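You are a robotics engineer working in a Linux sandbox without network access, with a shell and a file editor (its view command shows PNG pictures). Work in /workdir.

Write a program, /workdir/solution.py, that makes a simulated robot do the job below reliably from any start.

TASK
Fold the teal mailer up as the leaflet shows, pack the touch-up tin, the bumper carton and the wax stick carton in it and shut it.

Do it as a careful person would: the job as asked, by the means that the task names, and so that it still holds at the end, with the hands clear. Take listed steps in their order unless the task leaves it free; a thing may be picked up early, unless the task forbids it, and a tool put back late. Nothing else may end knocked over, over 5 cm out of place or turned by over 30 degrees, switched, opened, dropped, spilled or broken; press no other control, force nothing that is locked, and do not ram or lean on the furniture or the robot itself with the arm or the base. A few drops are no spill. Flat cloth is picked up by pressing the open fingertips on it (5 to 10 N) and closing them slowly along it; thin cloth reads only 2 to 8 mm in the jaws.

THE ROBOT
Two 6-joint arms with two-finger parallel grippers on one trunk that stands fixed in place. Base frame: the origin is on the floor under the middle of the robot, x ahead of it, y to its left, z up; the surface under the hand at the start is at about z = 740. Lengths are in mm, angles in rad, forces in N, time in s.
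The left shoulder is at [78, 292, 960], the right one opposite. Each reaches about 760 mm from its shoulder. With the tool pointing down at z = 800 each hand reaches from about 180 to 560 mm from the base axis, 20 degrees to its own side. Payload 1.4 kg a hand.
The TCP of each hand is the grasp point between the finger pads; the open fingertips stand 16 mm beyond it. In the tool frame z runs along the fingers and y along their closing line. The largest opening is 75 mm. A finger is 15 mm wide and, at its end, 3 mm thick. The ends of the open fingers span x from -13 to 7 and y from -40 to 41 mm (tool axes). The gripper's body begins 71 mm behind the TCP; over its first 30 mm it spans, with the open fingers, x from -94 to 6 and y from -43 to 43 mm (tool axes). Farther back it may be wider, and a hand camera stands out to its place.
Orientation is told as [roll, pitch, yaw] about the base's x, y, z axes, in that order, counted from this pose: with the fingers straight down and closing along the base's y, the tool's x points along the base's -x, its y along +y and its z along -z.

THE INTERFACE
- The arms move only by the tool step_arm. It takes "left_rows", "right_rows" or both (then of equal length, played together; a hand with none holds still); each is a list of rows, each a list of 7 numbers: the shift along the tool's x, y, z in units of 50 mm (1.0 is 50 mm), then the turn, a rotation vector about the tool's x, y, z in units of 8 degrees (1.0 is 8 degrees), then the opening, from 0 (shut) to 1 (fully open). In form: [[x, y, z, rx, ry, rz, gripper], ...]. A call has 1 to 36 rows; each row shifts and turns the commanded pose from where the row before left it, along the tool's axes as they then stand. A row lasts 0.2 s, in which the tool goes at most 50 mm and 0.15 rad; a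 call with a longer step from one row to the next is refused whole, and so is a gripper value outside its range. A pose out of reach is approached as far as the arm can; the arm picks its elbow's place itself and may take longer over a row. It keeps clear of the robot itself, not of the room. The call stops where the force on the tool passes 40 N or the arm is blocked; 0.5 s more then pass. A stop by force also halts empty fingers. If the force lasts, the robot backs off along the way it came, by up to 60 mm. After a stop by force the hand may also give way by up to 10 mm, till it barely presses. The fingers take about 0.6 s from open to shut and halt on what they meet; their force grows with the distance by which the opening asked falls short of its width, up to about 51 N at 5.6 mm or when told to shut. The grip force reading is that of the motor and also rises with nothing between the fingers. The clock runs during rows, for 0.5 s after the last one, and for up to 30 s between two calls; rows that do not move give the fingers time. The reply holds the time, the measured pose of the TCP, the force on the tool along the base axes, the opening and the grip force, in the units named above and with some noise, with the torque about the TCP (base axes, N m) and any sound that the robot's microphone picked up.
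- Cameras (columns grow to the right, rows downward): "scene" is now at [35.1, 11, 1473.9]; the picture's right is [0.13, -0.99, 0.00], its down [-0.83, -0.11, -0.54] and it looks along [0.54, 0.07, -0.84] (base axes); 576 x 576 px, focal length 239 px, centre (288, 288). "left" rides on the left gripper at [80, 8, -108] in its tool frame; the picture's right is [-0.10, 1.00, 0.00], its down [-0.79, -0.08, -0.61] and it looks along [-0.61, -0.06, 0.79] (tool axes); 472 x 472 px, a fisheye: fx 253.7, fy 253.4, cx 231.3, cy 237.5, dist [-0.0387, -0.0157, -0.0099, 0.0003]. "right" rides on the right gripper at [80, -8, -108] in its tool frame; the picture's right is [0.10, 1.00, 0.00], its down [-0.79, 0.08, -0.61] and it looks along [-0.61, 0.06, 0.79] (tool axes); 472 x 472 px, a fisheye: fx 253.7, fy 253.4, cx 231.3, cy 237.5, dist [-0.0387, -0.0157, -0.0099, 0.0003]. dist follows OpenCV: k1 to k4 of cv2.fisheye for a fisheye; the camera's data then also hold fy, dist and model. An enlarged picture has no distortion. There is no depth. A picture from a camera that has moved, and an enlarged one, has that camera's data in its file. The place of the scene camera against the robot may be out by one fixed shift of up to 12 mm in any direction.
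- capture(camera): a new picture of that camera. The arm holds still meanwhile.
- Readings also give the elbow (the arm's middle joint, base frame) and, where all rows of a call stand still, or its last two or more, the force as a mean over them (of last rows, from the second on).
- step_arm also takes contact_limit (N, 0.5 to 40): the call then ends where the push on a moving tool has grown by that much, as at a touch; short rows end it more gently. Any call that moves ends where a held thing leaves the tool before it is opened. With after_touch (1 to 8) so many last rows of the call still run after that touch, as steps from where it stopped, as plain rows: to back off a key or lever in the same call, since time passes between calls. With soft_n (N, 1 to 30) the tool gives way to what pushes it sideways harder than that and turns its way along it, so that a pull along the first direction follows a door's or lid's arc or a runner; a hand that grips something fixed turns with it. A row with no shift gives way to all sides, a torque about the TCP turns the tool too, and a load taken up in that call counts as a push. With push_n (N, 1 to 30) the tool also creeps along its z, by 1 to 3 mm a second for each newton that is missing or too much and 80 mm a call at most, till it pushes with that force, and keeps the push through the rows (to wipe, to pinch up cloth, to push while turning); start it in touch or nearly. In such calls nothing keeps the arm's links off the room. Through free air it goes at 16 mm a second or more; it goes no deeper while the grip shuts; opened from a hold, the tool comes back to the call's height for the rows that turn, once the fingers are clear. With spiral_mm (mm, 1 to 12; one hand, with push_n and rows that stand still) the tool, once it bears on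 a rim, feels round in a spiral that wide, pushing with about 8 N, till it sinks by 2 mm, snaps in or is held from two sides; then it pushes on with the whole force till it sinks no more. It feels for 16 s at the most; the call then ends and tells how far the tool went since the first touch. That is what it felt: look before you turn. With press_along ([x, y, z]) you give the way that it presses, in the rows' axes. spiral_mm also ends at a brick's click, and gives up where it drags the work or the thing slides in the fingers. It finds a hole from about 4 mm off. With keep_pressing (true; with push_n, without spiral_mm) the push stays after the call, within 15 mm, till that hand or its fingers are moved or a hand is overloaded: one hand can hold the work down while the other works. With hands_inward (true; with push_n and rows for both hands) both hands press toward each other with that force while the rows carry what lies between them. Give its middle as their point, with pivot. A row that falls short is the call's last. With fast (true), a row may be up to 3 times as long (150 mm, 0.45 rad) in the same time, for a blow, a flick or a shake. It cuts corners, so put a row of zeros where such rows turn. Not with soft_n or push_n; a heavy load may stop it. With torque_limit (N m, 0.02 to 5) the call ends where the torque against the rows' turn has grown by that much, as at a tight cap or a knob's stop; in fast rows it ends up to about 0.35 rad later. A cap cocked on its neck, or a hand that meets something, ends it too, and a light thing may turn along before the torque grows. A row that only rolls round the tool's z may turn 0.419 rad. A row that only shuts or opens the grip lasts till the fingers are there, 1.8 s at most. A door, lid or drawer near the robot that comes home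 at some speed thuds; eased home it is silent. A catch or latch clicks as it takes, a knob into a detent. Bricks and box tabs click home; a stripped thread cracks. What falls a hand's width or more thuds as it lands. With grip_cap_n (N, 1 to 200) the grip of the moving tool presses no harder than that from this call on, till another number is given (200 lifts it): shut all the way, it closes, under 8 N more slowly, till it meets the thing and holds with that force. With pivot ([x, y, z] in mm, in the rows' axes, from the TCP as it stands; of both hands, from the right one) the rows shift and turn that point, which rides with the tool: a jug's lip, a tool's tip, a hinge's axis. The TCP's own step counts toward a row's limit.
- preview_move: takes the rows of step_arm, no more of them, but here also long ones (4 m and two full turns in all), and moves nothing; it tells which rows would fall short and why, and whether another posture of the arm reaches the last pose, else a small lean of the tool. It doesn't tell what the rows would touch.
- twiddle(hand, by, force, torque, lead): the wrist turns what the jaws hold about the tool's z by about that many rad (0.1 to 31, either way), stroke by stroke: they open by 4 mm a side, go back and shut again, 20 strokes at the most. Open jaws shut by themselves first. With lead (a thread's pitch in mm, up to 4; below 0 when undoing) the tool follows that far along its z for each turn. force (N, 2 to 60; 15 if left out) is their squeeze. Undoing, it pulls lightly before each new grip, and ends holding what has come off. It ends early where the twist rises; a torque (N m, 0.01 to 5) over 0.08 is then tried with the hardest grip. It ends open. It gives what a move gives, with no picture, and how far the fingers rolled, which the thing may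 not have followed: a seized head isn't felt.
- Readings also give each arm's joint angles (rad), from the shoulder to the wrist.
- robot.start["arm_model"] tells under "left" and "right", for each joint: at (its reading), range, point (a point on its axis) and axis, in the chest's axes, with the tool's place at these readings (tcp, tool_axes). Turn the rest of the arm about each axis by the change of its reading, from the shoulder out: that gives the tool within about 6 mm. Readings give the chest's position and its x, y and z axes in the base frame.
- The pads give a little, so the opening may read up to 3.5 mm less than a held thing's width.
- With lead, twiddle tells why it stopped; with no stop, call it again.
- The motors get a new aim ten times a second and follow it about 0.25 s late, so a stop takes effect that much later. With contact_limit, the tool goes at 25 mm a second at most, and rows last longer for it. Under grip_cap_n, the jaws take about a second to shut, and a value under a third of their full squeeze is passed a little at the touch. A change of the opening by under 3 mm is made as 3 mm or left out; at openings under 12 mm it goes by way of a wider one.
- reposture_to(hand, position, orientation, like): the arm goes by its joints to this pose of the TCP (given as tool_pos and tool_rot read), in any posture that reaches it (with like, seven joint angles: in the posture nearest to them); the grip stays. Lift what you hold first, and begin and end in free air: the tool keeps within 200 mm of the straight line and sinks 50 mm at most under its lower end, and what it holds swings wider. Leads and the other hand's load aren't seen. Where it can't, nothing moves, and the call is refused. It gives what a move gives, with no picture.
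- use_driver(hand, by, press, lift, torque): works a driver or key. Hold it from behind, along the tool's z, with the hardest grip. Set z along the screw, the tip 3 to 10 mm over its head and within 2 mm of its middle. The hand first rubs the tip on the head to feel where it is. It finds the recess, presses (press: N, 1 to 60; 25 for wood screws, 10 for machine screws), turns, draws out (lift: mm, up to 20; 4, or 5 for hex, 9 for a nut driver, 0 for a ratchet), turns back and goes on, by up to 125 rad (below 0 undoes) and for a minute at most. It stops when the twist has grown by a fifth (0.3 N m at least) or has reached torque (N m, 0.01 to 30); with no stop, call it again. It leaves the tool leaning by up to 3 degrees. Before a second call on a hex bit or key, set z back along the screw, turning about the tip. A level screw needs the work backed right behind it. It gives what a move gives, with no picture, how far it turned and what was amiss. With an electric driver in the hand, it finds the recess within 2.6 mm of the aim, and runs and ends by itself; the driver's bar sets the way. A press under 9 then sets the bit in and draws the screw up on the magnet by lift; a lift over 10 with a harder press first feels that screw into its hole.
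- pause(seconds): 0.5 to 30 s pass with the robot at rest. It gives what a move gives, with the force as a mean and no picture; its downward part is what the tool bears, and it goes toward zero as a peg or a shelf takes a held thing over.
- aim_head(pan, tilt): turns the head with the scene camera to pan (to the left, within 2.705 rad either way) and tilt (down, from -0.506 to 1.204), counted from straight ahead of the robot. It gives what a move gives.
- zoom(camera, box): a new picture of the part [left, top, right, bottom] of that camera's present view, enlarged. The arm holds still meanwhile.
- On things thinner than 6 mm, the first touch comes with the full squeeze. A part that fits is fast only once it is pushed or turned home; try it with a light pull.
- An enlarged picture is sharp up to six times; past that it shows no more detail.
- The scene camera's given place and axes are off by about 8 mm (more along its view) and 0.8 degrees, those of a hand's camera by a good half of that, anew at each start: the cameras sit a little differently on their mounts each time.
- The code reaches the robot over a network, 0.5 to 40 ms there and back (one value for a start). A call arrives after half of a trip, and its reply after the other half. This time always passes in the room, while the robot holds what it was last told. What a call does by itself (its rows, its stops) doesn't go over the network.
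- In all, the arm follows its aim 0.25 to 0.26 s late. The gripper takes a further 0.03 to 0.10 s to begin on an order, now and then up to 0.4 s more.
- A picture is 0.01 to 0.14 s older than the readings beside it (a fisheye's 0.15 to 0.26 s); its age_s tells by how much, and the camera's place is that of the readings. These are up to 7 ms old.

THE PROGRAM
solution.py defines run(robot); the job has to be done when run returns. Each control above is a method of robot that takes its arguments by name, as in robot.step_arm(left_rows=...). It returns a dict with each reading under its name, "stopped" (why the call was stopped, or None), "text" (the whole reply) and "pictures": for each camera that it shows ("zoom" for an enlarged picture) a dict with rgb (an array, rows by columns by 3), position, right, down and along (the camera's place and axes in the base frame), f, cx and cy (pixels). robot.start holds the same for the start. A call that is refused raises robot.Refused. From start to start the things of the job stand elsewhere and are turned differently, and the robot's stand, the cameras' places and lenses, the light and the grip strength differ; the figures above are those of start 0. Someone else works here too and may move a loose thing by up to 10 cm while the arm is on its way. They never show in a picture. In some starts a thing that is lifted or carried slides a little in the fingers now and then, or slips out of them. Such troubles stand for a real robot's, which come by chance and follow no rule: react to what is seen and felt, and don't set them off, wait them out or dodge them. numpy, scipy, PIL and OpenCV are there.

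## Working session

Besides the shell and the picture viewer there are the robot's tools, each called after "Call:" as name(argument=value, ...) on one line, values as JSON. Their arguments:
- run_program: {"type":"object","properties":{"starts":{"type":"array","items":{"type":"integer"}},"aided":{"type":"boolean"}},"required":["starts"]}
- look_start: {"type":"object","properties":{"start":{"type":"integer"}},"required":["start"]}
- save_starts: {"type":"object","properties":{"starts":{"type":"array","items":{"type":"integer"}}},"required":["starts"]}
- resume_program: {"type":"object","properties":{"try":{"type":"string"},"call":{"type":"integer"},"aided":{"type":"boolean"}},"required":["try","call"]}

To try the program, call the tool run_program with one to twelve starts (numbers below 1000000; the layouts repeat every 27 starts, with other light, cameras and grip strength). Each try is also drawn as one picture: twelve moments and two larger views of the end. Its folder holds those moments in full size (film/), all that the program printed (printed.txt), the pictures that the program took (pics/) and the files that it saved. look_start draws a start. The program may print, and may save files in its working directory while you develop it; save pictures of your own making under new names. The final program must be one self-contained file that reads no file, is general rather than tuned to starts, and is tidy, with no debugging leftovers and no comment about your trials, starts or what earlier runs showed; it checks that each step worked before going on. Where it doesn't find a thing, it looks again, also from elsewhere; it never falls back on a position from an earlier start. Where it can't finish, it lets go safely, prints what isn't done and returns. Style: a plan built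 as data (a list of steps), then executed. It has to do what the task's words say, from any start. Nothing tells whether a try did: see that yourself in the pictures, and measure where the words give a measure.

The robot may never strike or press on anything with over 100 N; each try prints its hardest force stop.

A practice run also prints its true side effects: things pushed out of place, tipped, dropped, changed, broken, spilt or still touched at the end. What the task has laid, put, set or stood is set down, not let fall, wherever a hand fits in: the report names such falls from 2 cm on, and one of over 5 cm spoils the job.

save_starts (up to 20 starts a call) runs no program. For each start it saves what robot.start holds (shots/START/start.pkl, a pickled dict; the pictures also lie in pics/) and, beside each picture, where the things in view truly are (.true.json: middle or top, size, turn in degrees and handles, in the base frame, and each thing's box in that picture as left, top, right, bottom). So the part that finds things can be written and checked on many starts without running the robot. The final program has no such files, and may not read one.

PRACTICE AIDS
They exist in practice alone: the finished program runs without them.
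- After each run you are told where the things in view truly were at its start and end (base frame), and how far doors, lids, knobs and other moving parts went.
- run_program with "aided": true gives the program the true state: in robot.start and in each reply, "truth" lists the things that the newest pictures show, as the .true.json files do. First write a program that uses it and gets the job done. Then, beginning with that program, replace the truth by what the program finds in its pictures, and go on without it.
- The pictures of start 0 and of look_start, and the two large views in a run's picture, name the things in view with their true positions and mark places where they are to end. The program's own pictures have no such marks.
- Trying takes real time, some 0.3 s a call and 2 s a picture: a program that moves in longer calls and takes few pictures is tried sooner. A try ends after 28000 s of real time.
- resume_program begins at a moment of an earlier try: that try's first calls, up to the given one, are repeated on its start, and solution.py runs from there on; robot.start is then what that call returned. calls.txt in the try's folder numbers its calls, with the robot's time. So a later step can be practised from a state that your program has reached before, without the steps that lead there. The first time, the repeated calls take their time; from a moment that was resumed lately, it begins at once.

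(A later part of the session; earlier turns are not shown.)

```bash
cd /workdir; cat src/3_vision.py; cat sum.sh stp.sh ed.py
```

```text
# ---- Seeing the mailer ----

Rim = namedtuple('Rim', 'panel points pixels normals')
Fit = namedtuple('Fit', 'pose twist covariance angles spread seen matched')
CELL = 4
TABLE_GRID = np.stack(np.meshgrid(np.arange(0, 1000, CELL), np.arange(-700, 700, CELL), TABLE, indexing='ij'), -1)[:, :, 0]


def camera_pose(picture):
    return pose(from_axes([picture['right'], picture['down'], picture['along']]), picture['position'])


class View:
    """A picture with its camera. Pixels that may show the given parts of the robot are not `free`."""

    def __init__(self, picture, place, far_parts=(), near_parts=()):
        self.pose, self.rgb, self.dist = place, picture['rgb'], picture.get('dist')
        self.focal, self.centre = vec(picture['f'], picture.get('fy', picture['f'])), vec(picture['cx'], picture['cy'])
        self.smooth = cv2.GaussianBlur(self.rgb.astype(np.float32), (0, 0), .7)
        red, green = self.smooth[..., 0], self.smooth[..., 1]
        self.chroma = green - red
        hue = self.chroma / (green + red + 10)
        self.teal = np.clip((hue - .05) / .2, 0, 1)
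        grey = ((hue > -.09) & (hue < .14) | (self.smooth.max(2) < 14)).astype(np.uint8)
        grey = cv2.morphologyEx(grey, cv2.MORPH_OPEN, np.ones((5, 5)))
        robot = grey & cv2.dilate(self.cover(far_parts), np.ones((25, 25))) | self.cover(near_parts)
        self.free = cv2.dilate(robot, np.ones((7, 7))) == 0
        if self.dist is not None:
            rows, columns = np.indices(hue.shape)
            self.free &= np.hypot(columns - self.centre[0], rows - self.centre[1]) < 1.02 * self.focal[0]

    def project(self, points):
        """The pixels of points that are given in the camera's frame."""
        if self.dist is None:
            return self.centre + self.focal * points[..., :2] / np.maximum(points[..., 2:], 1)
        radius = norm(points[..., :2], axis=-1, keepdims=True) + 1e-9
        angle = np.arctan2(radius, points[..., 2:])
        stretch = np.polyval([*self.dist[::-1], 1], np.minimum(angle, 1.3) ** 2)
        return self.centre + self.focal * points[..., :2] / radius * angle * stretch

    def pixels(self, points):
        return self.project(apply(inv(self.pose), points))

    def on_table(self, pixels, height):
        rays = (pixels - self.centre) / self.focal
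        if self.dist is not None:
            rays = cv2.fisheye.undistortPoints(rays[:, None], np.eye(3), vec(*self.dist))[:, 0]
        rays = rays @ self.pose[:3, :2].T + self.pose[:3, 2]
        return self.pose[:3, 3] + rays * (TABLE + height - self.pose[2, 3]) / np.minimum(rays[:, 2:], -.05)

    def cover(self, bodies):
        """The pixels that convex bodies cover."""
        mask = np.zeros(self.rgb.shape[:2], np.uint8)
        for corners in bodies:
            corners = apply(inv(self.pose), corners)
            points = (corners[:, None] + corners).reshape(-1, 3) / 2
            pixels = np.clip(self.project(points[points[:, 2] > 15]), -3000, 3000).astype(np.int32)
            if len(pixels) > 2:
                cv2.fillConvexPoly(mask, cv2.convexHull(pixels), 1)
        return mask

    @staticmethod
    def sample(image, pixels, outside=0):
        return map_coordinates(image, [pixels[..., 1] - .5, pixels[..., 0] - .5], order=1, cval=outside)

    def usable(self, pixels):
        index, size = np.floor(pixels).astype(int), np.array(self.free.shape[::-1])
        column, row = np.moveaxis(np.clip(index, 0, size - 1), -1, 0)
        return ((index > 2) & (index < size - 3)).all(-1) & self.free[row, column]

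    def rectified(self, image, grid=TABLE_GRID):
        """The image's values at a grid of points in the room; 0 where they are hidden."""
        points = apply(inv(self.pose), grid)
        pixels = self.project(points)
        shown = self.usable(pixels) & (points[..., 2] > .3 * norm(points, axis=-1))
        return (self.sample(image.astype(np.float32), pixels) * shown).astype(np.float32)

    def rim(self, panels, chosen=True):
        """The edge points that should show, for the panels' poses in the camera's frame."""
        index = np.nonzero(np.broadcast_to(chosen, RIM_PANEL.shape))[0]
        X = panels[RIM_PANEL[index]]
        face, origin = X[:, :3, 2], X[:, :3, 3]
        near_face = -np.sign(np.sum(face * origin, 1))[:, None] * face * HALF_CARD
        points = np.einsum('nij,nj->ni', X[:, :3, :3], RIM_POINT[index]) + origin + near_face
        outward = np.einsum('nij,nj->ni', X[:, :3, :3], RIM_NORMAL[index])
        pixels = self.project(points)
        normals = (self.project(points + .1 * np.cross(face, outward)) - pixels)[:, ::-1] * (1, -1)
        normals /= norm(normals, axis=1, keepdims=True) + 1e-12
        normals *= np.sign(np.sum(normals * (self.project(points + .1 * outward) - pixels), 1))[:, None]
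        distance = norm(points, axis=1)
        hits = ray_hits(panels, points)
        hits[RIM_PANEL[index], np.arange(len(index))] = np.inf
        shown = ((1 - hits.min(0)) * distance < 2) & (points[:, 2] > .3 * distance)
        # Against other card an edge shows only by its brown cut face.
        pixel_size, facing = distance / self.focal[0], -np.sum(outward * points, 1) / distance
        beside = outward + points * (facing / distance)[:, None]
        beside *= (3.5 * pixel_size / (norm(beside, axis=1) + 1e-9))[:, None]
        on_card = ray_hits(panels, points + beside).min(0) < np.inf
        shown &= ~on_card | RIM_IS_CUT[index] & (2 * HALF_CARD * facing > 1.2 * pixel_size)
        return Rim(RIM_PANEL[index][shown], points[shown], pixels[shown], normals[shown])

    def contrast(self, pixels, normals):
        """How clearly teal ends at these pixels, from 0 to 1."""
        inner, outer = (self.sample(self.chroma, pixels + side * normals) for side in (-2.5, 2.5))
        return np.clip((inner - outer) / (np.abs(inner) + 6), 0, 1) * self.sample(self.teal, pixels - 2.5 * normals)

    def match(self, pixels, normals, reach):
        """How far along its normal the teal ends at each pixel, and whether it does within `reach`."""
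        offsets = np.arange(-reach - 2.5, reach + 2.51, .5)
        line = pixels[:, None] + offsets[:, None] * normals[:, None]
        chroma, teal = self.sample(self.chroma, line), self.sample(self.teal, line)
        j = np.arange(5, len(offsets) - 5)
        drop = np.clip((chroma[:, j - 4] - chroma[:, j + 4]) / (np.abs(chroma[:, j - 4]) + 6), 0, 1)
        drop *= teal[:, j - 5] * self.usable(line[:, j])
        before, slope, after = (chroma[:, k - 1] - chroma[:, k + 1] for k in (j - 1, j, j + 1))
        merit = drop * (drop > .3) * (slope >= np.maximum(before, after)) * (slope > 1)
        k, i = j[(merit * (1 - .5 * np.abs(offsets[j]) / reach)).argmax(1)], np.arange(len(pixels))
        excess = chroma[i, k] - (chroma[i, k - 4] + chroma[i, k + 4]) / 2
        fine = np.clip(excess / np.maximum(chroma[i, k - 1] - chroma[i, k + 1], 1e-3), -1, 1)
        return offsets[k] + fine, merit.max(1) > 0


def panel_poses(mailer, angles):
    return mailer @ np.array(list(fold(angles).values()))


def refine(view, expected, covariance, angles, slack, start=None):
    """Fits the model to the picture's edges.

    `expected` is the mailer's pose in the camera's frame and `covariance` that of its twist; `slack` tells how many
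    degrees each crease may differ from `angles`. The fit begins at the pose `start`, if one is given.
    """
    n, current = len(CREASES), expected if start is None else start
    prior = block_diag(np.diag([(slack.get(name, .01) * DEG) ** -2 for name in CREASES]), inv(covariance))
    offset = current @ inv(expected)
    change, fitted = np.r_[np.zeros(n), offset[:3, 3], rotvec_of(offset)], angles
    for reach in (20, 12, 8, 5, 3, 3):
        panels = panel_poses(current, fitted)
        rim = view.rim(panels)
        seen = rim.panel[view.usable(rim.pixels)]
        error, found = view.match(rim.pixels, rim.normals, reach)
        error, (panel, points, pixels, normals) = error[found], (x[found] for x in rim)
        slope = np.stack([np.sum((view.project(points + .1 * e) - pixels) * normals, 1) / .1 for e in np.eye(3)], 1)
        swings = [np.cross(points - apply(X, (*PANELS[name].crease, 0)), slope) @ X[:3, :3] @ crease_axis(name)
                  for name, X in zip(CREASES, panels[1:])]
        J = np.c_[MOVED_BY[panel] * np.stack(swings, 1), slope, np.cross(points, slope)]
        step = np.zeros(n + 6)
        for softness in (2, 1, 1, 1, 1):
            outlier = 1 + ((error - J @ step) / max(reach / 4, .8) / softness) ** 2
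            weight = outlier ** (-1 if reach > 4 else -2) / max(reach / 2, 1.5) ** 2
            information = J.T @ (J * weight[:, None]) + prior
            step = np.linalg.solve(information, J.T @ (weight * error) - prior @ change)
        change += step
        fitted = {name: angles[name] + x / DEG for name, x in zip(CREASES, change)}
        current = pose(rotation(step[n + 3:]), step[n:n + 3]) @ current
    spread, names = inv(information), np.array(list(PANELS))
    return Fit(current, change[n:], spread[n:, n:], fitted, dict(zip(CREASES, np.sqrt(np.diag(spread)) / DEG)),
               Counter(names[seen]), Counter(names[panel[np.abs(error - J @ step) < 1.3]]))


def agreement(fit):
    """The share of the expected edge points that the picture bears out."""
    return fit.matched.total() / max(fit.seen.total(), 90)


def edge_merit(view, panels, crease):
    """How well the picture shows the edges of all that hangs on a crease."""
    rim = view.rim(panels, MOVED_BY[RIM_PANEL, CREASES.index(crease)])
    contrast = np.max([view.contrast(rim.pixels + shift * rim.normals, rim.normals) for shift in (-2, 0, 2)], 0)
    return np.sum((contrast - .35)[view.usable(rim.pixels)])


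def best_fit(view, mailer, covariance, angles, slack, other_place=None):
    """The best of the fits that begin as expected, at another place, and with other angles of the loose creases."""
    expected, start = inv(view.pose) @ mailer, None
    fit = refine(view, expected, covariance, angles, slack)
    if other_place is not None:
        other = refine(view, expected, covariance, angles, slack, inv(view.pose) @ other_place)
        if other.matched.total() > fit.matched.total():
            fit, start = other, inv(view.pose) @ other_place
    for name in CREASES:
        if slack[name] > 3 and fit.matched[name] < .7 * fit.seen[name] + 4:
            low, high = angles[name] - 4 * slack[name], angles[name] + 4 * slack[name]
            trials = np.arange(max(low, -3 if angles[name] >= 0 else -70), min(high, 178), 2.5)
            likeliest = max(trials, key=lambda x: edge_merit(view, panel_poses(fit.pose, {**fit.angles, name: x}), name))
            other = refine(view, expected, covariance, {**angles, name: likeliest}, slack, start)
            if other.matched.total() > fit.matched.total() + 3:
                fit, angles = other, {**angles, name: likeliest}
    return fit


def search(view, angles, near=None, reach=150, turning=180):
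    """The mailer's rough pose: where its outline covers the most teal and the least of anything else."""
    half, eye = 85, view.pose[:3, 3]
    teal = view.rectified(2 * view.teal - 1)
    if near is None:
        near = flat(*TABLE_GRID[np.unravel_index(cv2.blur(np.maximum(teal, 0), (50, 50)).argmax(), teal.shape)][:2], 0)
    allowed, padded = norm(TABLE_GRID - near[:3, 3], axis=-1) < reach, np.pad(teal, half)
    outlines = [apply(X, CORNERS[name]) for name, X in fold(angles).items()]
    best, most = None, 500
    for yaw in yaw_of(near) + np.arange(-turning, turning, 3):
        shape = np.zeros((2 * half + 1,) * 2, np.float32)
        for outline in outlines:
            corners = apply(flat(*near[:2, 3], yaw), outline)
            shadow = eye + (corners - eye) * (eye[2] - TABLE) / np.maximum(eye[2] - corners[:, 2:], 30)
            cv2.fillPoly(shape, [np.round((shadow - near[:3, 3])[:, 1::-1] / CELL + half).astype(np.int32)], 1)
        score = cv2.matchTemplate(padded, shape, cv2.TM_CCORR) * allowed
        if score.max() > most:
            best, most = flat(*TABLE_GRID[np.unravel_index(score.argmax(), score.shape)][:2], yaw), score.max()
    return best


def postures(crease):
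    """Angles to try for a crease, together with those of the creases that run on from it."""
    hand, _, kind = crease.rpartition(' ')
    if kind == 'outer':
        return [sided(hand, {'outer': outer, 'top': .45 * bend, 'inner': .55 * bend})
                for outer in range(0, 91, 10) for bend in range(0, 181, 12)]
    if kind == 'lid':
        return [{'lid': lid, 'tuck': tuck} for lid in range(0, 91, 10) for tuck in range(0, 91, 15)]
    angles = {'ear': range(-45, 110, 9), 'wing': range(-18, 110, 9), 'front': range(0, 100, 9), 'back': range(0, 100, 9)}
    return [{crease: angle} for angle in angles.get(kind, ())]


def rescan(views, mailer, angles, creases):
    """The angles of creases that may stand anywhere: each in turn is set where the outline best covers the teal."""
    gains = [(2 * view.teal - 1) * view.free * (norm(mailer[:3, 3] - view.pose[:3, 3]) / view.focal[0]) ** 2
             for view in views]  # in square millimetres

    def merit(trial):
        panels = [apply(mailer @ X, CORNERS[name]) for name, X in fold(trial).items()]
        total = -100 * sum(abs(trial[name] - angles[name]) ** .5 for name in creases)
        for view, gain in zip(views, gains):
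            mask = np.zeros(gain.shape, np.uint8)
            for corners in panels:
                outline = np.linspace(corners, np.roll(corners, -1, 0), 3, endpoint=False, axis=1).reshape(-1, 3)
                cv2.fillPoly(mask, [np.clip(view.pixels(outline), -3000, 3000).astype(np.int32)], 1)
            total += cv2.mean(gain, mask)[0] * cv2.countNonZero(mask)
        return total

    best = dict(angles)
    for name in 2 * creases:
        best = max([best] + [{**best, **trial} for trial in postures(name)], key=merit)
    for name in creases:
        best = max(({**best, name: best[name] + change} for change in (0, -3, 3, -6, 6)), key=merit)
    return best


# ---- Seeing the other things ----

SIZES = {'tin': (54, 54, 22), 'wax stick carton': (80, 28, 19), 'bumper carton': (70, 45, 20)}
FAN = np.array([cos_sin(angle) for angle in np.arange(0, 360, 11.25)]).T


def tints(view):
    """The logarithms of red, green and blue, measured against those of the wooden table top."""
    colours = np.log(view.smooth + 5)
    red, green, blue = colours.transpose(2, 0, 1)
    wood = view.free & (red > green) & (red - green < .4) & (green - blue > .2)
    return (colours - np.median(colours[wood if wood.any() else view.free], 0)).transpose(2, 0, 1)


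def colour_mask(view, name):
    red, green, blue = tints(view)
    if name == 'tin':
        return cv2.morphologyEx(((blue - red > .3) & view.free).astype(np.uint8), cv2.MORPH_OPEN, np.ones((5, 5)))
    tint = (red - green) / .33 if name == 'bumper carton' else (green - blue) / .22 * (np.abs(red - green) < .28)
    strong, weak = (cv2.medianBlur(((tint > least) & view.free).astype(np.uint8), 3) for least in (1, .55))
    return cv2.morphologyEx(binary_propagation(strong, mask=weak).astype(np.uint8), cv2.MORPH_CLOSE, np.ones((13, 13)))


def fit_item(view, name, hull):
    """The pose on the table at which a thing best fills an outline in the picture, and the misfit that is left."""
    length, width, height = SIZES[name]
    shape = (cylinder((0, 0, height - 1), (0, 0, height), length / 2 - 3, 16) if name == 'tin' else
             cuboid((-length / 2, length / 2), (-width / 2, width / 2), (0, height)))
    middle = view.on_table(hull, shape[:, 2].mean()).mean(0)
    scale, extent = view.focal[0] / norm(middle - view.pose[:3, 3]), (hull @ FAN).max(0)

    def gaps(x):
        return np.r_[((view.pixels(apply(flat(*x[:3]), shape)) @ FAN).max(0) + x[3] - extent) / scale, x[3]]

    fits = [least_squares(gaps, vec(*middle[:2], yaw, 0), loss='soft_l1', max_nfev=25)
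            for yaw in ((0,) if name == 'tin' else (0, 45, 90, 135))]
    fit = min(fits, key=lambda f: f.cost)
    return flat(*fit.x[:3]), (np.abs(fit.fun).mean() * scale + max(abs(fit.x[3]) - 2, 0)) / (1 + 1.5 * scale)


def find_item(view, name, near=None):
    """The pose of the tin or a carton on the table, from the outline of its colour; None if it does not show."""
    (red, green, blue), mask, length = tints(view), colour_mask(view, name), SIZES[name][0]
    best, least = None, 2 if near is None else 3.5
    for contour in cv2.findContours(mask, cv2.RETR_EXTERNAL, cv2.CHAIN_APPROX_NONE)[0]:
        hull = cv2.convexHull(contour)[:, 0] + .5
        ground = view.on_table(hull, 15)[:, :2]
        middle, size = (ground.min(0) + ground.max(0)) / 2, norm(np.ptp(ground, axis=0))
        if len(contour) < 25 or not (.7 * length < size < 2.6 * length and 150 < middle[0] < 850 and abs(middle[1]) < 680):
            continue
        x, y, w, h = cv2.boundingRect(contour)
        patch = np.s_[y:y + h, x:x + w]
        printed = np.ptp(np.percentile(green[patch][mask[patch] > 0], (10, 95))) > .6 and green[patch].max() > -.4
        if name == 'tin' and (not printed or view.teal[patch].mean() > .3):
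            continue
        ring = hull.mean(0) + 1.7 * (contour[:, 0] - hull.mean(0))
        on_wood = np.mean((np.abs(view.sample(blue - red, ring, 9)) < .25) & (view.sample(green, ring) > -.9))
        if on_wood > .4 if near is None else norm(middle - near[:2, 3]) < 160:
            place, error = fit_item(view, name, hull)
            if error < least:
                best, least = place, error
    return best


def find_in_box(view, mailer, name):
    """The points (u, v) of a thing's top that show between the walls of the box; None if it is not there."""
    grid = np.stack(np.meshgrid(np.arange(-93, 94), np.arange(-28, 54), SIZES[name][2] + 3), -1)[:, :, 0]
    mask = colour_mask(view, name)
    if name == 'tin':  # its label is bluer than the card
        _, green, blue = tints(view)
        mask = blue - green > np.median((blue - green)[view.teal > .9]) + .2
    mask = (view.rectified(mask, apply(mailer, grid)) > .5).astype(np.uint8)
    mask = cv2.morphologyEx(cv2.morphologyEx(mask, cv2.MORPH_OPEN, np.ones((3, 3))), cv2.MORPH_CLOSE, np.ones((17, 17)))
    _, labels, stats, _ = cv2.connectedComponentsWithStats(mask)
    areas = stats[1:, cv2.CC_STAT_AREA]
    return grid[labels == 1 + areas.argmax()][:, :2] if areas.max(initial=0) > 400 else None


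def find_leaflet(view):
    """How far ahead the foot of the leaflet stands; None if it does not show."""
    red, _, blue = tints(view)
    paper = (view.rectified((blue - red > .35) & (red > -.25)) > .5).astype(np.uint8)
    paper = cv2.morphologyEx(paper, cv2.MORPH_OPEN, np.ones((1, 12)))
    paper *= (TABLE_GRID[..., 0] > 450) & (np.abs(TABLE_GRID[..., 1]) < 400)
    rows = np.nonzero(paper.sum(1) > 10)[0]
    return CELL * rows[0] if len(rows) else None


#!/bin/bash
# usage: sum.sh RUN [tail]
for d in /workdir/runs/$1*; do echo "### $(basename $d): $(grep -E '^(==|!!|TROU|FINAL|CRASH)' $d/log.txt | grep -v -e 'held thing left' -e 'heard:click' | awk '/^==/{last=$2;next}{printf "[%s] %s; ",last,substr($0,1,130)}END{print "last:",last}')"; [ "${2:-0}" != 0 ] && tail -$2 $d/log.txt | cut -c1-200; done; true
#!/bin/bash
# usage: stp.sh RUNPREFIX step [step...] : the log of these steps
r=$1; shift
for d in /workdir/runs/$r*; do echo "### $(basename $d)"; for s in "$@"; do awk -v s=$s '/^==/{on=($2==s)} on' $d/log.txt | grep -v -e SAVED  | sed -E "s,(bum|tou|wax)\[[^ ]* ${KEEP:+XX},,g" | cut -c1-190; done; done
import sys
def sub(f,a,b,n=1):
    p='/workdir/src/'+[x for x in __import__('os').listdir('/workdir/src') if x.startswith(str(f))][0]; s=open(p).read()
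    if s.count(a)!=n: print('!!! MISMATCH',f,s.count(a),a[:70]); return
    open(p,'w').write(s.replace(a,b))
def fn(f,name,new):
    """replace a top-level def/class (or method if name starts with 4 spaces)"""
    import re,os
    p='/workdir/src/'+[x for x in os.listdir('/workdir/src') if x.startswith(str(f))][0]; s=open(p).read()
    ind=' '*(len(name)-len(name.lstrip())); m=re.search(r'^'+ind+r'(def|class) '+name.strip()+r'\b.*?(?=\n+'+(r' {0,4}' if ind else '')+r'[^\s)]|\n*\Z)',s,re.S|re.M)
    if not m: print('!!! NO',name); return
    open(p,'w').write(s[:m.start()]+new.strip('\n')+s[m.end():])
```

```bash
cd /workdir; cat src/6_things.py
```

```text
# ---- Looking over the table ----

def survey(bot, attempt):
    """Looks over the table from the head; each further attempt holds the arms elsewhere and turns the head."""
    bot.go('both', (ASIDE, Way((330, 300, 330), aim(270, 45, 90)))[attempt % 2], frame=DESK, settle=3)
    if attempt:
        bot.take(bot.robot.aim_head(pan=(0, -.3, .3)[attempt % 3], tilt=1))
    return bot.head_view(vec(450, 0, TABLE), 220 if attempt else 190)


def loose_creases(bot):
    """The creases of the parts that have been worked on, unless a latched side wall holds them fast."""
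    return [name for name in CREASES
            if name not in bot.fast() and any(abs(bot.angles[other]) > 1 for other in CREASES if hangs_on(other, name))]


def locate_mailer(bot, disturbed):
    """Finds the mailer from the head and then from both hands; gives the head's view."""
    for attempt in range(3):
        head = survey(bot, attempt)
        rough = search(head, bot.angles, bot.mailer, 200)
        if rough is None:
            continue
        bot.place(bot.mailer if bot.mailer is not None and close(bot.mailer, rough, 30, 8) else rough)
        x, y = np.clip(bot.mailer[0, 3] - 70, 260, 380), bot.mailer[1, 3]
        bot.move({hand: [Way((max(200 - SIDE[hand] * y, 140), x, 180), aim(320, 8, 140), OPEN)] for hand in HANDS},
                 frame=DESK, settle=3)
        loose = dict.fromkeys(loose_creases(bot) if disturbed else (), 6)
        for creases in ([], list(loose)):
            views = {hand: bot.view(hand) for hand in HANDS}
            bot.angles = rescan([head, *views.values()], bot.mailer, bot.angles, creases)
            found = [bot.observe(hand, view, loose, start=search(view, bot.angles, bot.mailer, 80, 15))
                     for hand, view in views.items()]
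            bot.align_head(head)
        if all(found):
            return head
    raise Trouble('the mailer is not to be seen')


def locate(bot, disturbed=False):
    """Finds the mailer, the leaflet and the things, wherever they are."""
    view = locate_mailer(bot, disturbed)
    if bot.near_limit is None:
        reach = apply(bot.mailer, OUTLINE)[:, 0]
        bot.near_limit, bot.far_limit = reach.min(), max(find_leaflet(view) or 0, reach.max() + 10)
    bot.items = {}
    if len(bot.latched) == 2 and bot.angles['lid'] < 15 and bot.angles['tuck'] < 15:
        look_into_box(bot)
    for attempt in range(1, 4):
        missing = SIZES.keys() - bot.packed - bot.items.keys()
        bot.items.update({name: X for name in missing if (X := find_item(view, name)) is not None})
        if missing <= bot.items.keys():
            break
        view = survey(bot, attempt)


# ---- Sliding the blank ----

SHOULDER = {hand: vec(60, -300 * SIDE[hand]) for hand in HANDS}
SIDE_SPOTS = [(u, v) for u in (200, 220) for v in (-25, 0, 25)]
FLAT_SPOTS = ([(u, v) for u in (40, 85, 130, 160, 200, 225) for v in (-30, 0, 30)] + [(120, 185), (125, 90), (125, -85)] +
              [(u, v) for u in (30, 70) for v in (-95, 90, 150, 200, 260)])
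WELL_ON_CARD = cv2.erode(AREAS.max(0), np.ones((17, 17))) > 0


def lies_flat(bot):
    return bot.angles['back'] < 8 and bot.angles['front'] < 8


def route(bot, goal):
    """The poses through which the blank slides to a goal without touching the leaflet."""
    start = bot.mailer
    count = math.ceil(max(norm(goal[:2, 3] - start[:2, 3]) / 20, abs(wrap(yaw_of(goal) - yaw_of(start))) / 5, 2))
    poses = [blend(start, goal, t) for t in np.linspace(0, 1, count + 1)]
    for X in poses[1:-1] if lies_flat(bot) else ():
        X[0, 3] -= max(apply(X, OUTLINE)[:, 0].max() - bot.far_limit + 10, 0)
    return poses


def drag_spots(bot, poses):
    """Two points of the card on which the hands can bear all along the way, even if they slip; None if there are none."""
    spots = np.array([(u * side, v, 0) for side in (1, -1) for u, v in (FLAT_SPOTS if lies_flat(bot) else SIDE_SPOTS)])
    tracks = np.array([apply(X, spots) for X in poses])
    slipped = spots + .3 * (tracks[-1] - tracks[0]) @ poses[-1][:3, :3]
    usable = WELL_ON_CARD[cell(slipped)] & (tracks[..., 0] > np.clip(bot.near_limit + 10, 270, 315)).all(0)
    cost = {}
    for hand in HANDS:
        reach = norm(tracks[..., :2] - SHOULDER[hand], axis=2)
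        cost[hand] = np.where(usable & ((reach > 230) & (reach < 460)).all(0),
                              norm(tracks[..., :2] - (370, -150 * SIDE[hand]), axis=2).max(0), np.inf)
    apart = (tracks[:, :, None, 1] - tracks[:, None, :, 1]).min(0) > 260
    total = np.where(apart, cost['left'][:, None] + cost['right'], np.inf)
    return dict(zip(HANDS, spots[list(np.unravel_index(total.argmin(), total.shape))])) if total.min() < np.inf else None


def drag(bot, poses, spots):
    """Two fingertips bear on the card and slide it through some poses."""
    def point(hand, X):
        return apply(inv(DESK) @ X, spots[hand]) * mirror(hand)

    def way(hand, X, height, force=(0, 0, 0), step=25):
        return Way(point(hand, X) + (0, 0, height), aim(315), 0, force, step=step)

    def pull(hand, X, Y):
        shift = point(hand, Y) - point(hand, X)
        return 2.5 * shift / max(norm(shift), 2) + press

    def move(path, settle=2):
        bot.move({hand: path(hand) for hand in HANDS}, frame=DESK, settle=settle)

    press, end = vec(0, 0, -6), poses[-1]
    move(lambda h: [way(h, bot.mailer, 70), way(h, bot.mailer, 35)])
    for hand in HANDS:
        bot.look(hand)
    move(lambda h: [way(h, bot.mailer, 8, step=10), way(h, bot.mailer, 2, press, 3)], settle=1)
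    move(lambda h: [way(h, Y, 2, pull(h, X, Y), 8) for X, Y in itertools.pairwise(poses)])
    forces = {hand: pull(hand, *poses[-2:]) for hand in HANDS}
    for _ in range(4):
        lag = {hand: -bot.miss(hand, DESK) * (1, 1, 0) for hand in HANDS}
        if max(map(norm, lag.values())) < 3.5:
            break
        forces = {hand: np.clip(forces[hand] + .15 * lag[hand], -6, 6) for hand in HANDS}
        move(lambda h: [way(h, end, 2, forces[h])])
    move(lambda h: [way(h, end, 2, press), way(h, end, 3), way(h, end, 12), way(h, end, 70)])
    bot.mailer, view = end, bot.view('left')
    travel = np.mean([norm(point(hand, end) - point(hand, poses[0])) for hand in HANDS])
    bot.observe('left', view, moved=3 + travel / 8, start=search(view, bot.angles, end, 80, 15))
    bot.look('right')


def slide_to(bot, goal):
    """Brings the blank to a place, in short hauls."""
    bot.site = goal
    for haul in range(16):
        if close(bot.mailer, goal, 7 + haul / 2, 2 + haul / 4):
            return
        poses = route(bot, goal)[:7]
        while (spots := drag_spots(bot, poses)) is None:
            if len(poses) < 3:
                raise Trouble('the hands find no hold on the card')
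            poses.pop()
        drag(bot, poses, spots)
    raise Trouble('the card does not follow the fingers')


# ---- Moving the tin and the cartons ----

WORK_ZONE = np.array([(x, y * side) for side in (1, -1) for x, y in ((150, 385), (440, 385), (560, 215), (640, 110))])
Grasp = namedtuple('Grasp', 'hand name frame lean')
PACK_LEAN = 31


def intrusion(point, zones):
    """How far a thing at this point comes into the room round any of the zones."""
    hulls = [cv2.convexHull(zone[:, :2].astype(np.float32)) for zone in zones]
    return max([cv2.pointPolygonTest(hull, (float(point[0]), float(point[1])), True) + 60 for hull in hulls] + [0])


def hand_for(bot, name):
    return 'left' if bot.items[name][1, 3] > (-60 if name == 'tin' else 60) else 'right'


def bearing(hand, point):
    return math.atan2(*(point[:2] - SHOULDER[hand])[::-1]) / DEG


def facing(point, azimuth):
    """A frame on the table whose v axis has this azimuth."""
    return flat(*point[:2], azimuth - 90)


def item_way(height, lean, gap=None, back=0, camera=270, **more):
    """A hand over the thing at a frame's origin, leaning along the frame's v axis."""
    return Way((0, 4 - back, height), aim(camera, lean, 90), gap, **more)


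def fits(bot, hand, frame, lean, height=5, camera=270):
    """Whether a hand can come down at a frame, clear of the robot and of the standing mailer."""
    for z in (height, 75):
        corners = bot.arms[hand].parts_at(item_way(z, lean, back=z / 4, camera=camera), frame)
        if corners is None or not lies_flat(bot) and (
                np.abs(apply(inv(bot.mailer), corners) - (0, 20, 150)) < (175, 100, 180)).all(1).any():
            return False
    return True


def grasp_for(bot, name, leans=(30, 15, 0, 42, -15)):
    """A way to take a thing by its width, or None."""
    hand, X = hand_for(bot, name), bot.items[name]
    radial = bearing(hand, X[:2, 3])
    turns = (0, 25, -25, 50, -50) if name == 'tin' else sorted(wrap(yaw_of(X) - radial + vec(0, 180)), key=abs)
    grasps = (Grasp(hand, name, facing(X[:2, 3], radial + t), lean) for lean in leans for t in turns if abs(t) < 105)
    return next((grasp for grasp in grasps if fits(bot, hand, grasp.frame, grasp.lean)), None)


def glance(bot, hand, name, frame, way):
    """Looks at a thing from over the place where it was last seen; false if it has moved from there."""
    bot.go(hand, way, frame=frame, settle=3)
    before, found = bot.items[name], find_item(bot.view(hand), name, bot.items[name])
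    if found is None:
        raise Trouble(f'the {name} is gone from its place')
    bot.items[name] = found
    return norm(found[:2, 3] - before[:2, 3]) < 35


def check_grip(bot):
    hand, name, _, _ = bot.carried
    if not 12 < bot.arms[hand].gap < SIZES[name][1] + 6:
        bot.carried = None
        raise Trouble(f'the {name} is not in the fingers')


def pick(bot, grasp):
    """Takes a thing and lifts it a little; false if it does not lie as the grasp supposes."""
    hand, name, frame, lean = grasp
    bot.go(hand, item_way(130, lean, OPEN, 50), frame=frame, settle=0)
    for height in (75, 38):
        stayed = glance(bot, hand, name, frame, item_way(height, lean, OPEN, height / 4))
        twist = 0 if name == 'tin' else (yaw_of(bot.items[name]) - yaw_of(frame)) % 180 - 90
        if not stayed or abs(twist) > 20:
            return False
        frame = flat(*bot.items[name][:2, 3], yaw_of(frame) + twist)
    bot.go(hand, item_way(30, lean, min(SIZES[name][1] + 26, OPEN), step=10), item_way(5, lean, step=8),
           frame=frame, settle=2, trim=1)
    bot.go(hand, item_way(5, lean, 0), frame=frame, settle=7, grip_cap_n=25)
    bot.carried = grasp._replace(frame=frame)
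    bot.go(hand, item_way(45, lean, step=10), frame=frame, settle=2)
    check_grip(bot)
    return True


def set_down(bot, frame):
    """Sets the carried thing on the table."""
    hand, name, _, lean = bot.carried
    bot.go(hand, item_way(45, lean, step=18), frame=frame, settle=0)
    check_grip(bot)
    bot.go(hand, item_way(4, lean, step=6), frame=frame, settle=2)
    bot.go(hand, item_way(4, lean, min(SIZES[name][1] + 20, OPEN)), frame=frame, settle=3, grip_cap_n=200)
    bot.carried, bot.items[name] = None, frame @ pose(turn('z', 90))
    bot.go(hand, item_way(40, lean, back=10, step=12), frame=frame, settle=0)


def free_spot(bot, hand, name, zones, lean, towed=False):
    """The nearest place on the table that is out of the way and within reach."""
    start, others = bot.items[name][:2, 3], [X[:2, 3] for other, X in bot.items.items() if other != name]
    zones = zones + [apply(bot.mailer, OUTLINE)]

    def cost(spot):
        room = min([norm(start + (spot - start) * t - other) * (1 if t == 1 else 1.4 if towed else 9)
                    for other in others for t in sweep(0, 1, 4)], default=999)
        stretch = max(norm(spot - SHOULDER[hand]) - (460 if towed else 520), 0)
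        return norm(spot - start) + 20 * intrusion(spot, zones) + 40 * max(110 - room, 0) + (25 if towed else 3) * stretch

    spots = [vec(x, -SIDE[hand] * y) for x in range(370, int(min(bot.far_limit - 65, 600)), 20) for y in range(260, 461, 20)]
    for spot in sorted(spots, key=cost):
        if fits(bot, hand, frame := facing(spot, bearing(hand, spot)), lean):
            return frame
    raise Trouble(f'there is no free place for the {name}')


def rub(bot, hand, top, start, end, ways):
    """A fingertip comes down on a thing of height `top` and slides it from one frame to another.

    `ways` gives the hand's waypoint at the start and at the end, for a height and further options.
    """
    first, last = ways
    shift = end[:3, 3] - start[:3, 3]
    pull = 2 * shift / max(norm(shift), 1) + (0, 0, -6)
    bot.go(hand, first(top + 15), first(top + 5, step=5), first(top, force=(0, 0, -6), step=2), frame=start, settle=2)
    bot.go(hand, first(top, force=pull @ start[:3, :3] * mirror(hand)), frame=start, settle=0)
    bot.go(hand, last(top, force=pull @ end[:3, :3] * mirror(hand), step=10), last(top + 1), last(top + 25), frame=end)


def tow(bot, hand, name, zones):
    """Draws a thing that is too far off for a grasp nearer, under a fingertip. The camera stands aside to clear the table."""
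    def leaning(angle):
        return lambda height, back=4, **more: item_way(height, angle, 0, back, camera=0, **more)

    top, azimuth = SIZES[name][2], bearing(hand, bot.items[name][:2, 3])
    frame, spot = facing(bot.items[name][:2, 3], azimuth), free_spot(bot, hand, name, zones, 30, towed=True)
    far = leaning(next((a for a in (30, 40, 48) if fits(bot, hand, frame, a, top, camera=0)), 55))
    bot.go(hand, far(140, 110), frame=frame, settle=0)
    while not glance(bot, hand, name, frame, far(90, 60)):
        frame = facing(bot.items[name][:2, 3], azimuth)
    frame = facing(bot.items[name][:2, 3], azimuth)
    rub(bot, hand, top, frame, spot, (far, leaning(30)))
    bot.items[name] = spot @ inv(frame) @ bot.items[name]
    return spot


def put_aside(bot, name, zones):
    """Moves a thing to a free place outside the zones."""
    hand, grasp = hand_for(bot, name), grasp_for(bot, name)
    if grasp is None:
        spot, lean = tow(bot, hand, name, zones), 30
    else:
        spot, lean = free_spot(bot, hand, name, zones, grasp.lean), grasp.lean
        if not pick(bot, grasp):
            return
        set_down(bot, spot)
    glance(bot, hand, name, spot, item_way(75, lean, OPEN, 19))
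    bot.go(hand, item_way(130, lean, back=50), frame=spot, settle=0)


def clear(bot, zones, fetch=False):
    """Moves whatever lies in the zones out of them and, with `fetch`, brings near what is out of reach."""
    for moves in range(9):
        depth = {name: intrusion(X[:2, 3], zones) for name, X in bot.items.items()}
        names = [name for name in depth if depth[name] > 15 or fetch and grasp_for(bot, name) is None]
        if not names:
            return locate(bot) if moves else None
        name = max(names, key=depth.get)
        bot.go(OTHER[hand_for(bot, name)], ASIDE, frame=DESK, settle=0)
        put_aside(bot, name, zones + [WORK_ZONE])
    raise Trouble(f'the {name} stays in the way')


def square_up(bot):
    """Lays the flat blank square to the robot, between the table's edge and the leaflet, and clears the room round it."""
    goal = flat(max(min(np.clip(bot.near_limit + 28, 305, 328), bot.far_limit - 322), 285), 0, -90)
    clear(bot, [apply(X, OUTLINE) for X in route(bot, goal)[1:]])
    slide_to(bot, goal)
    clear(bot, [WORK_ZONE], fetch=True)


def make_space(bot):
    """Slides the blank away from the robot, now that its lid is off the table."""
    slide_to(bot, flat(np.clip(bot.far_limit - 205, 400, 406), 0, -90))


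# ---- Packing ----

BERTHS = {'tin': (-51, 12), 'wax stick carton': (63, 12), 'bumper carton': (12, 0)}  # u in the box, and the hand's roll


def look_into_box(bot):
    """Notes which things lie in the box, and gives the points of them that show."""
    view = bot.head_view(apply(bot.mailer, (0, 0, 40)), 60)
    bot.align_head(view)
    found = {name: points for name in SIZES if (points := find_in_box(view, bot.mailer, name)) is not None}
    bot.packed = set(found)
    return found


def put_in(bot, name):
    """Sets a thing down on the floor of the box; the hand rolls away from the nearer side wall."""
    for _ in range(5):
        if name not in bot.items:
            raise Trouble(f'the {name} is not to be seen')
        grasp = grasp_for(bot, name, (PACK_LEAN,))
        if grasp is None:
            put_aside(bot, name, [])
        elif pick(bot, grasp):
            break
    else:
        raise Trouble(f'the {name} cannot be taken')
    hand, width = grasp.hand, SIZES[name][1]
    u, roll = BERTHS[name][0] * SIDE[hand], BERTHS[name][1]
    level = aim(270, PACK_LEAN, 90)
    R, (c, s) = turn('y', -np.sign(u) * roll) @ level, cos_sin(roll)

    def way(height, gap=None, step=25):
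        return Way((u - np.sign(u) * height * s / c, 7, 6 + width / 2 * s + height), R, gap, step=step)

    bot.go(hand, Way((215, -20, 45), level, step=18), settle=0)
    check_grip(bot)
    bot.go(hand, Way((190, -20, 100), level), Way((.7 * u, 0, 100), R, step=18), settle=3)
    check_grip(bot)
    bot.look(hand)
    bot.go(hand, way(80), way(28, step=10), trim=1)
    bot.go(hand, way(0, step=6), settle=2)
    bot.go(hand, way(0, width + 9), settle=3, grip_cap_n=200)
    bot.carried = None
    del bot.items[name]
    bot.go(hand, way(30, step=10), way(90), READY, settle=2)


def pack(bot, name):
    """Puts a thing into the box and sees that it leaves room along the side walls for the lid's wings."""
    if name not in bot.packed:
        put_in(bot, name)
    for _ in range(3):
        points = look_into_box(bot).get(name)
        if points is None:
            raise Trouble(f'the {name} is not in the box')
        excess = max(points[:, 0].max() - 84, 0) + min(points[:, 0].min() + 84, 0)
        if abs(excess) < 4:
            return
        hand, (u, v) = 'right' if excess > 0 else 'left', points.mean(0)
        start, end = (bot.mailer @ pose(p=(x, v, 0)) for x in (u, u - excess - 4 * np.sign(excess)))

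        def way(height, **more):
            return Way((0, 0, height), turn('y', -12) @ aim(270, PACK_LEAN, 90), 0, **more)

        bot.go(hand, way(110), frame=start)
        rub(bot, hand, SIZES[name][2] + 2 * HALF_CARD, start, end, (way, way))
        bot.go(hand, way(110), frame=end)
        bot.go(hand, READY)
```

```bash
cd /workdir; sed -n 104,158p src/4_robot.py; ls runs | tail -15
```

```text
    @property
    def wanted(self):
        return self.chain.forward(self.goal)[0]

    def read(self, reply):
        R = Rotation.from_euler('xyz', reply[f'{self.hand}_tool_rot']).as_matrix() @ DOWNWARD
        rough = np.array(reply[f'{self.hand}_joint angles'])[self.motors.joints]
        self.q = self.motors.inverse(pose(R, reply[f'{self.hand}_tool_pos']), rough, limited=False)[0]
        self.gap = reply[f'{self.hand}_finger_gap']

    def lag(self):
        """How far each joint trails its command when it turns down and when it turns up."""
        X, J, points = self.chain.forward(self.goal)
        torque = np.zeros(6)
        for centre, mass, n in ((apply(X, (-35, 0, -110)), 1, 6), (points[3], .6, 3), (points[2], .9, 2)):
            torque[:n] += mass * 9.81e-3 * np.sum(np.cross(centre - points, (0, 0, -1)) * J[3:].T, 1)[:n]
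        friction = vec(8.2, 6.7, 9.4, 13.6, 14.7, 14.3) + vec(0, 2.6, 2.3, 7.7, 15.8, 0) * np.abs(torque)
        sag = vec(0, .6, .3, 3.5, 11.4, 0) * torque
        return (-friction - sag) / 1000, (friction - sag) / 1000

    def command(self):
        """The pose and the opening to send for the present goal."""
        X, J, _ = self.chain.forward(self.goal)
        torque = J.T @ np.r_[self.load, np.cross(X[:3, :3] @ self.tip, self.load)]
        q = np.clip(self.goal + self.lead + torque / self.STIFFNESS, *(self.chain.limits + (.01, -.01)).T)
        return self.motors.forward(q)[0], self.opening

    def follow(self, X):
        """Takes a pose as the new goal and gives its command."""
        before, self.goal = self.goal, self.chain.inverse(X, self.goal, self.tip)[0]
        (low, high), lead = self.lag(), self.lead + 8 * (self.goal - before)
        self.lead = np.where(self.goal > before, np.minimum(lead, high), np.maximum(lead, low))
        return self.command()

    def trim(self):
        """Gives a command that makes up for what the joints still miss of their goal."""
        error, (low, high) = self.goal - self.q, self.lag()
        lead = np.select([error > .0012, error < -.0012],
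                         [np.maximum(self.lead + error, high), np.minimum(self.lead + error, low)], self.lead)
        self.lead = np.clip(lead, 2 * low, 2 * high)
        return self.command()

    def halt(self):
        """Takes the place where the arm has stopped as its goal."""
        self.goal, self.load = self.q, np.zeros(3)
        self.lead = self.motors.inverse(self.sent, self.q, limited=False)[0] - self.q

    def parts(self, q=None, gap=None):
        """The arm as convex bodies: those that its own camera sees, and the others, with the upper arm last."""
        X, J, points = self.chain.forward(self.q if q is None else q)
        seen, unseen = ([apply(X, part) for part in parts] for parts in hand_parts(self.hand, self.gap if gap is None else gap))
        wrist, pitch_axis, yaw_axis = apply(X, (-43.5, 0, -185)), J[3:, 3], J[3:, 4]
        out = yaw_axis * np.sign((wrist - points[3]) @ yaw_axis)
        return seen, unseen + [cylinder(wrist + 32 * out, wrist + 92 * out, 36) + 6 * X[:3, 2],
103_start43
104_start40
105_start40
106_start44
106_start45
106_start46
106_start47
106_start48
106_start49
106_start50
106_start51
107_start47
108_start47
109_start47
110_start47
```

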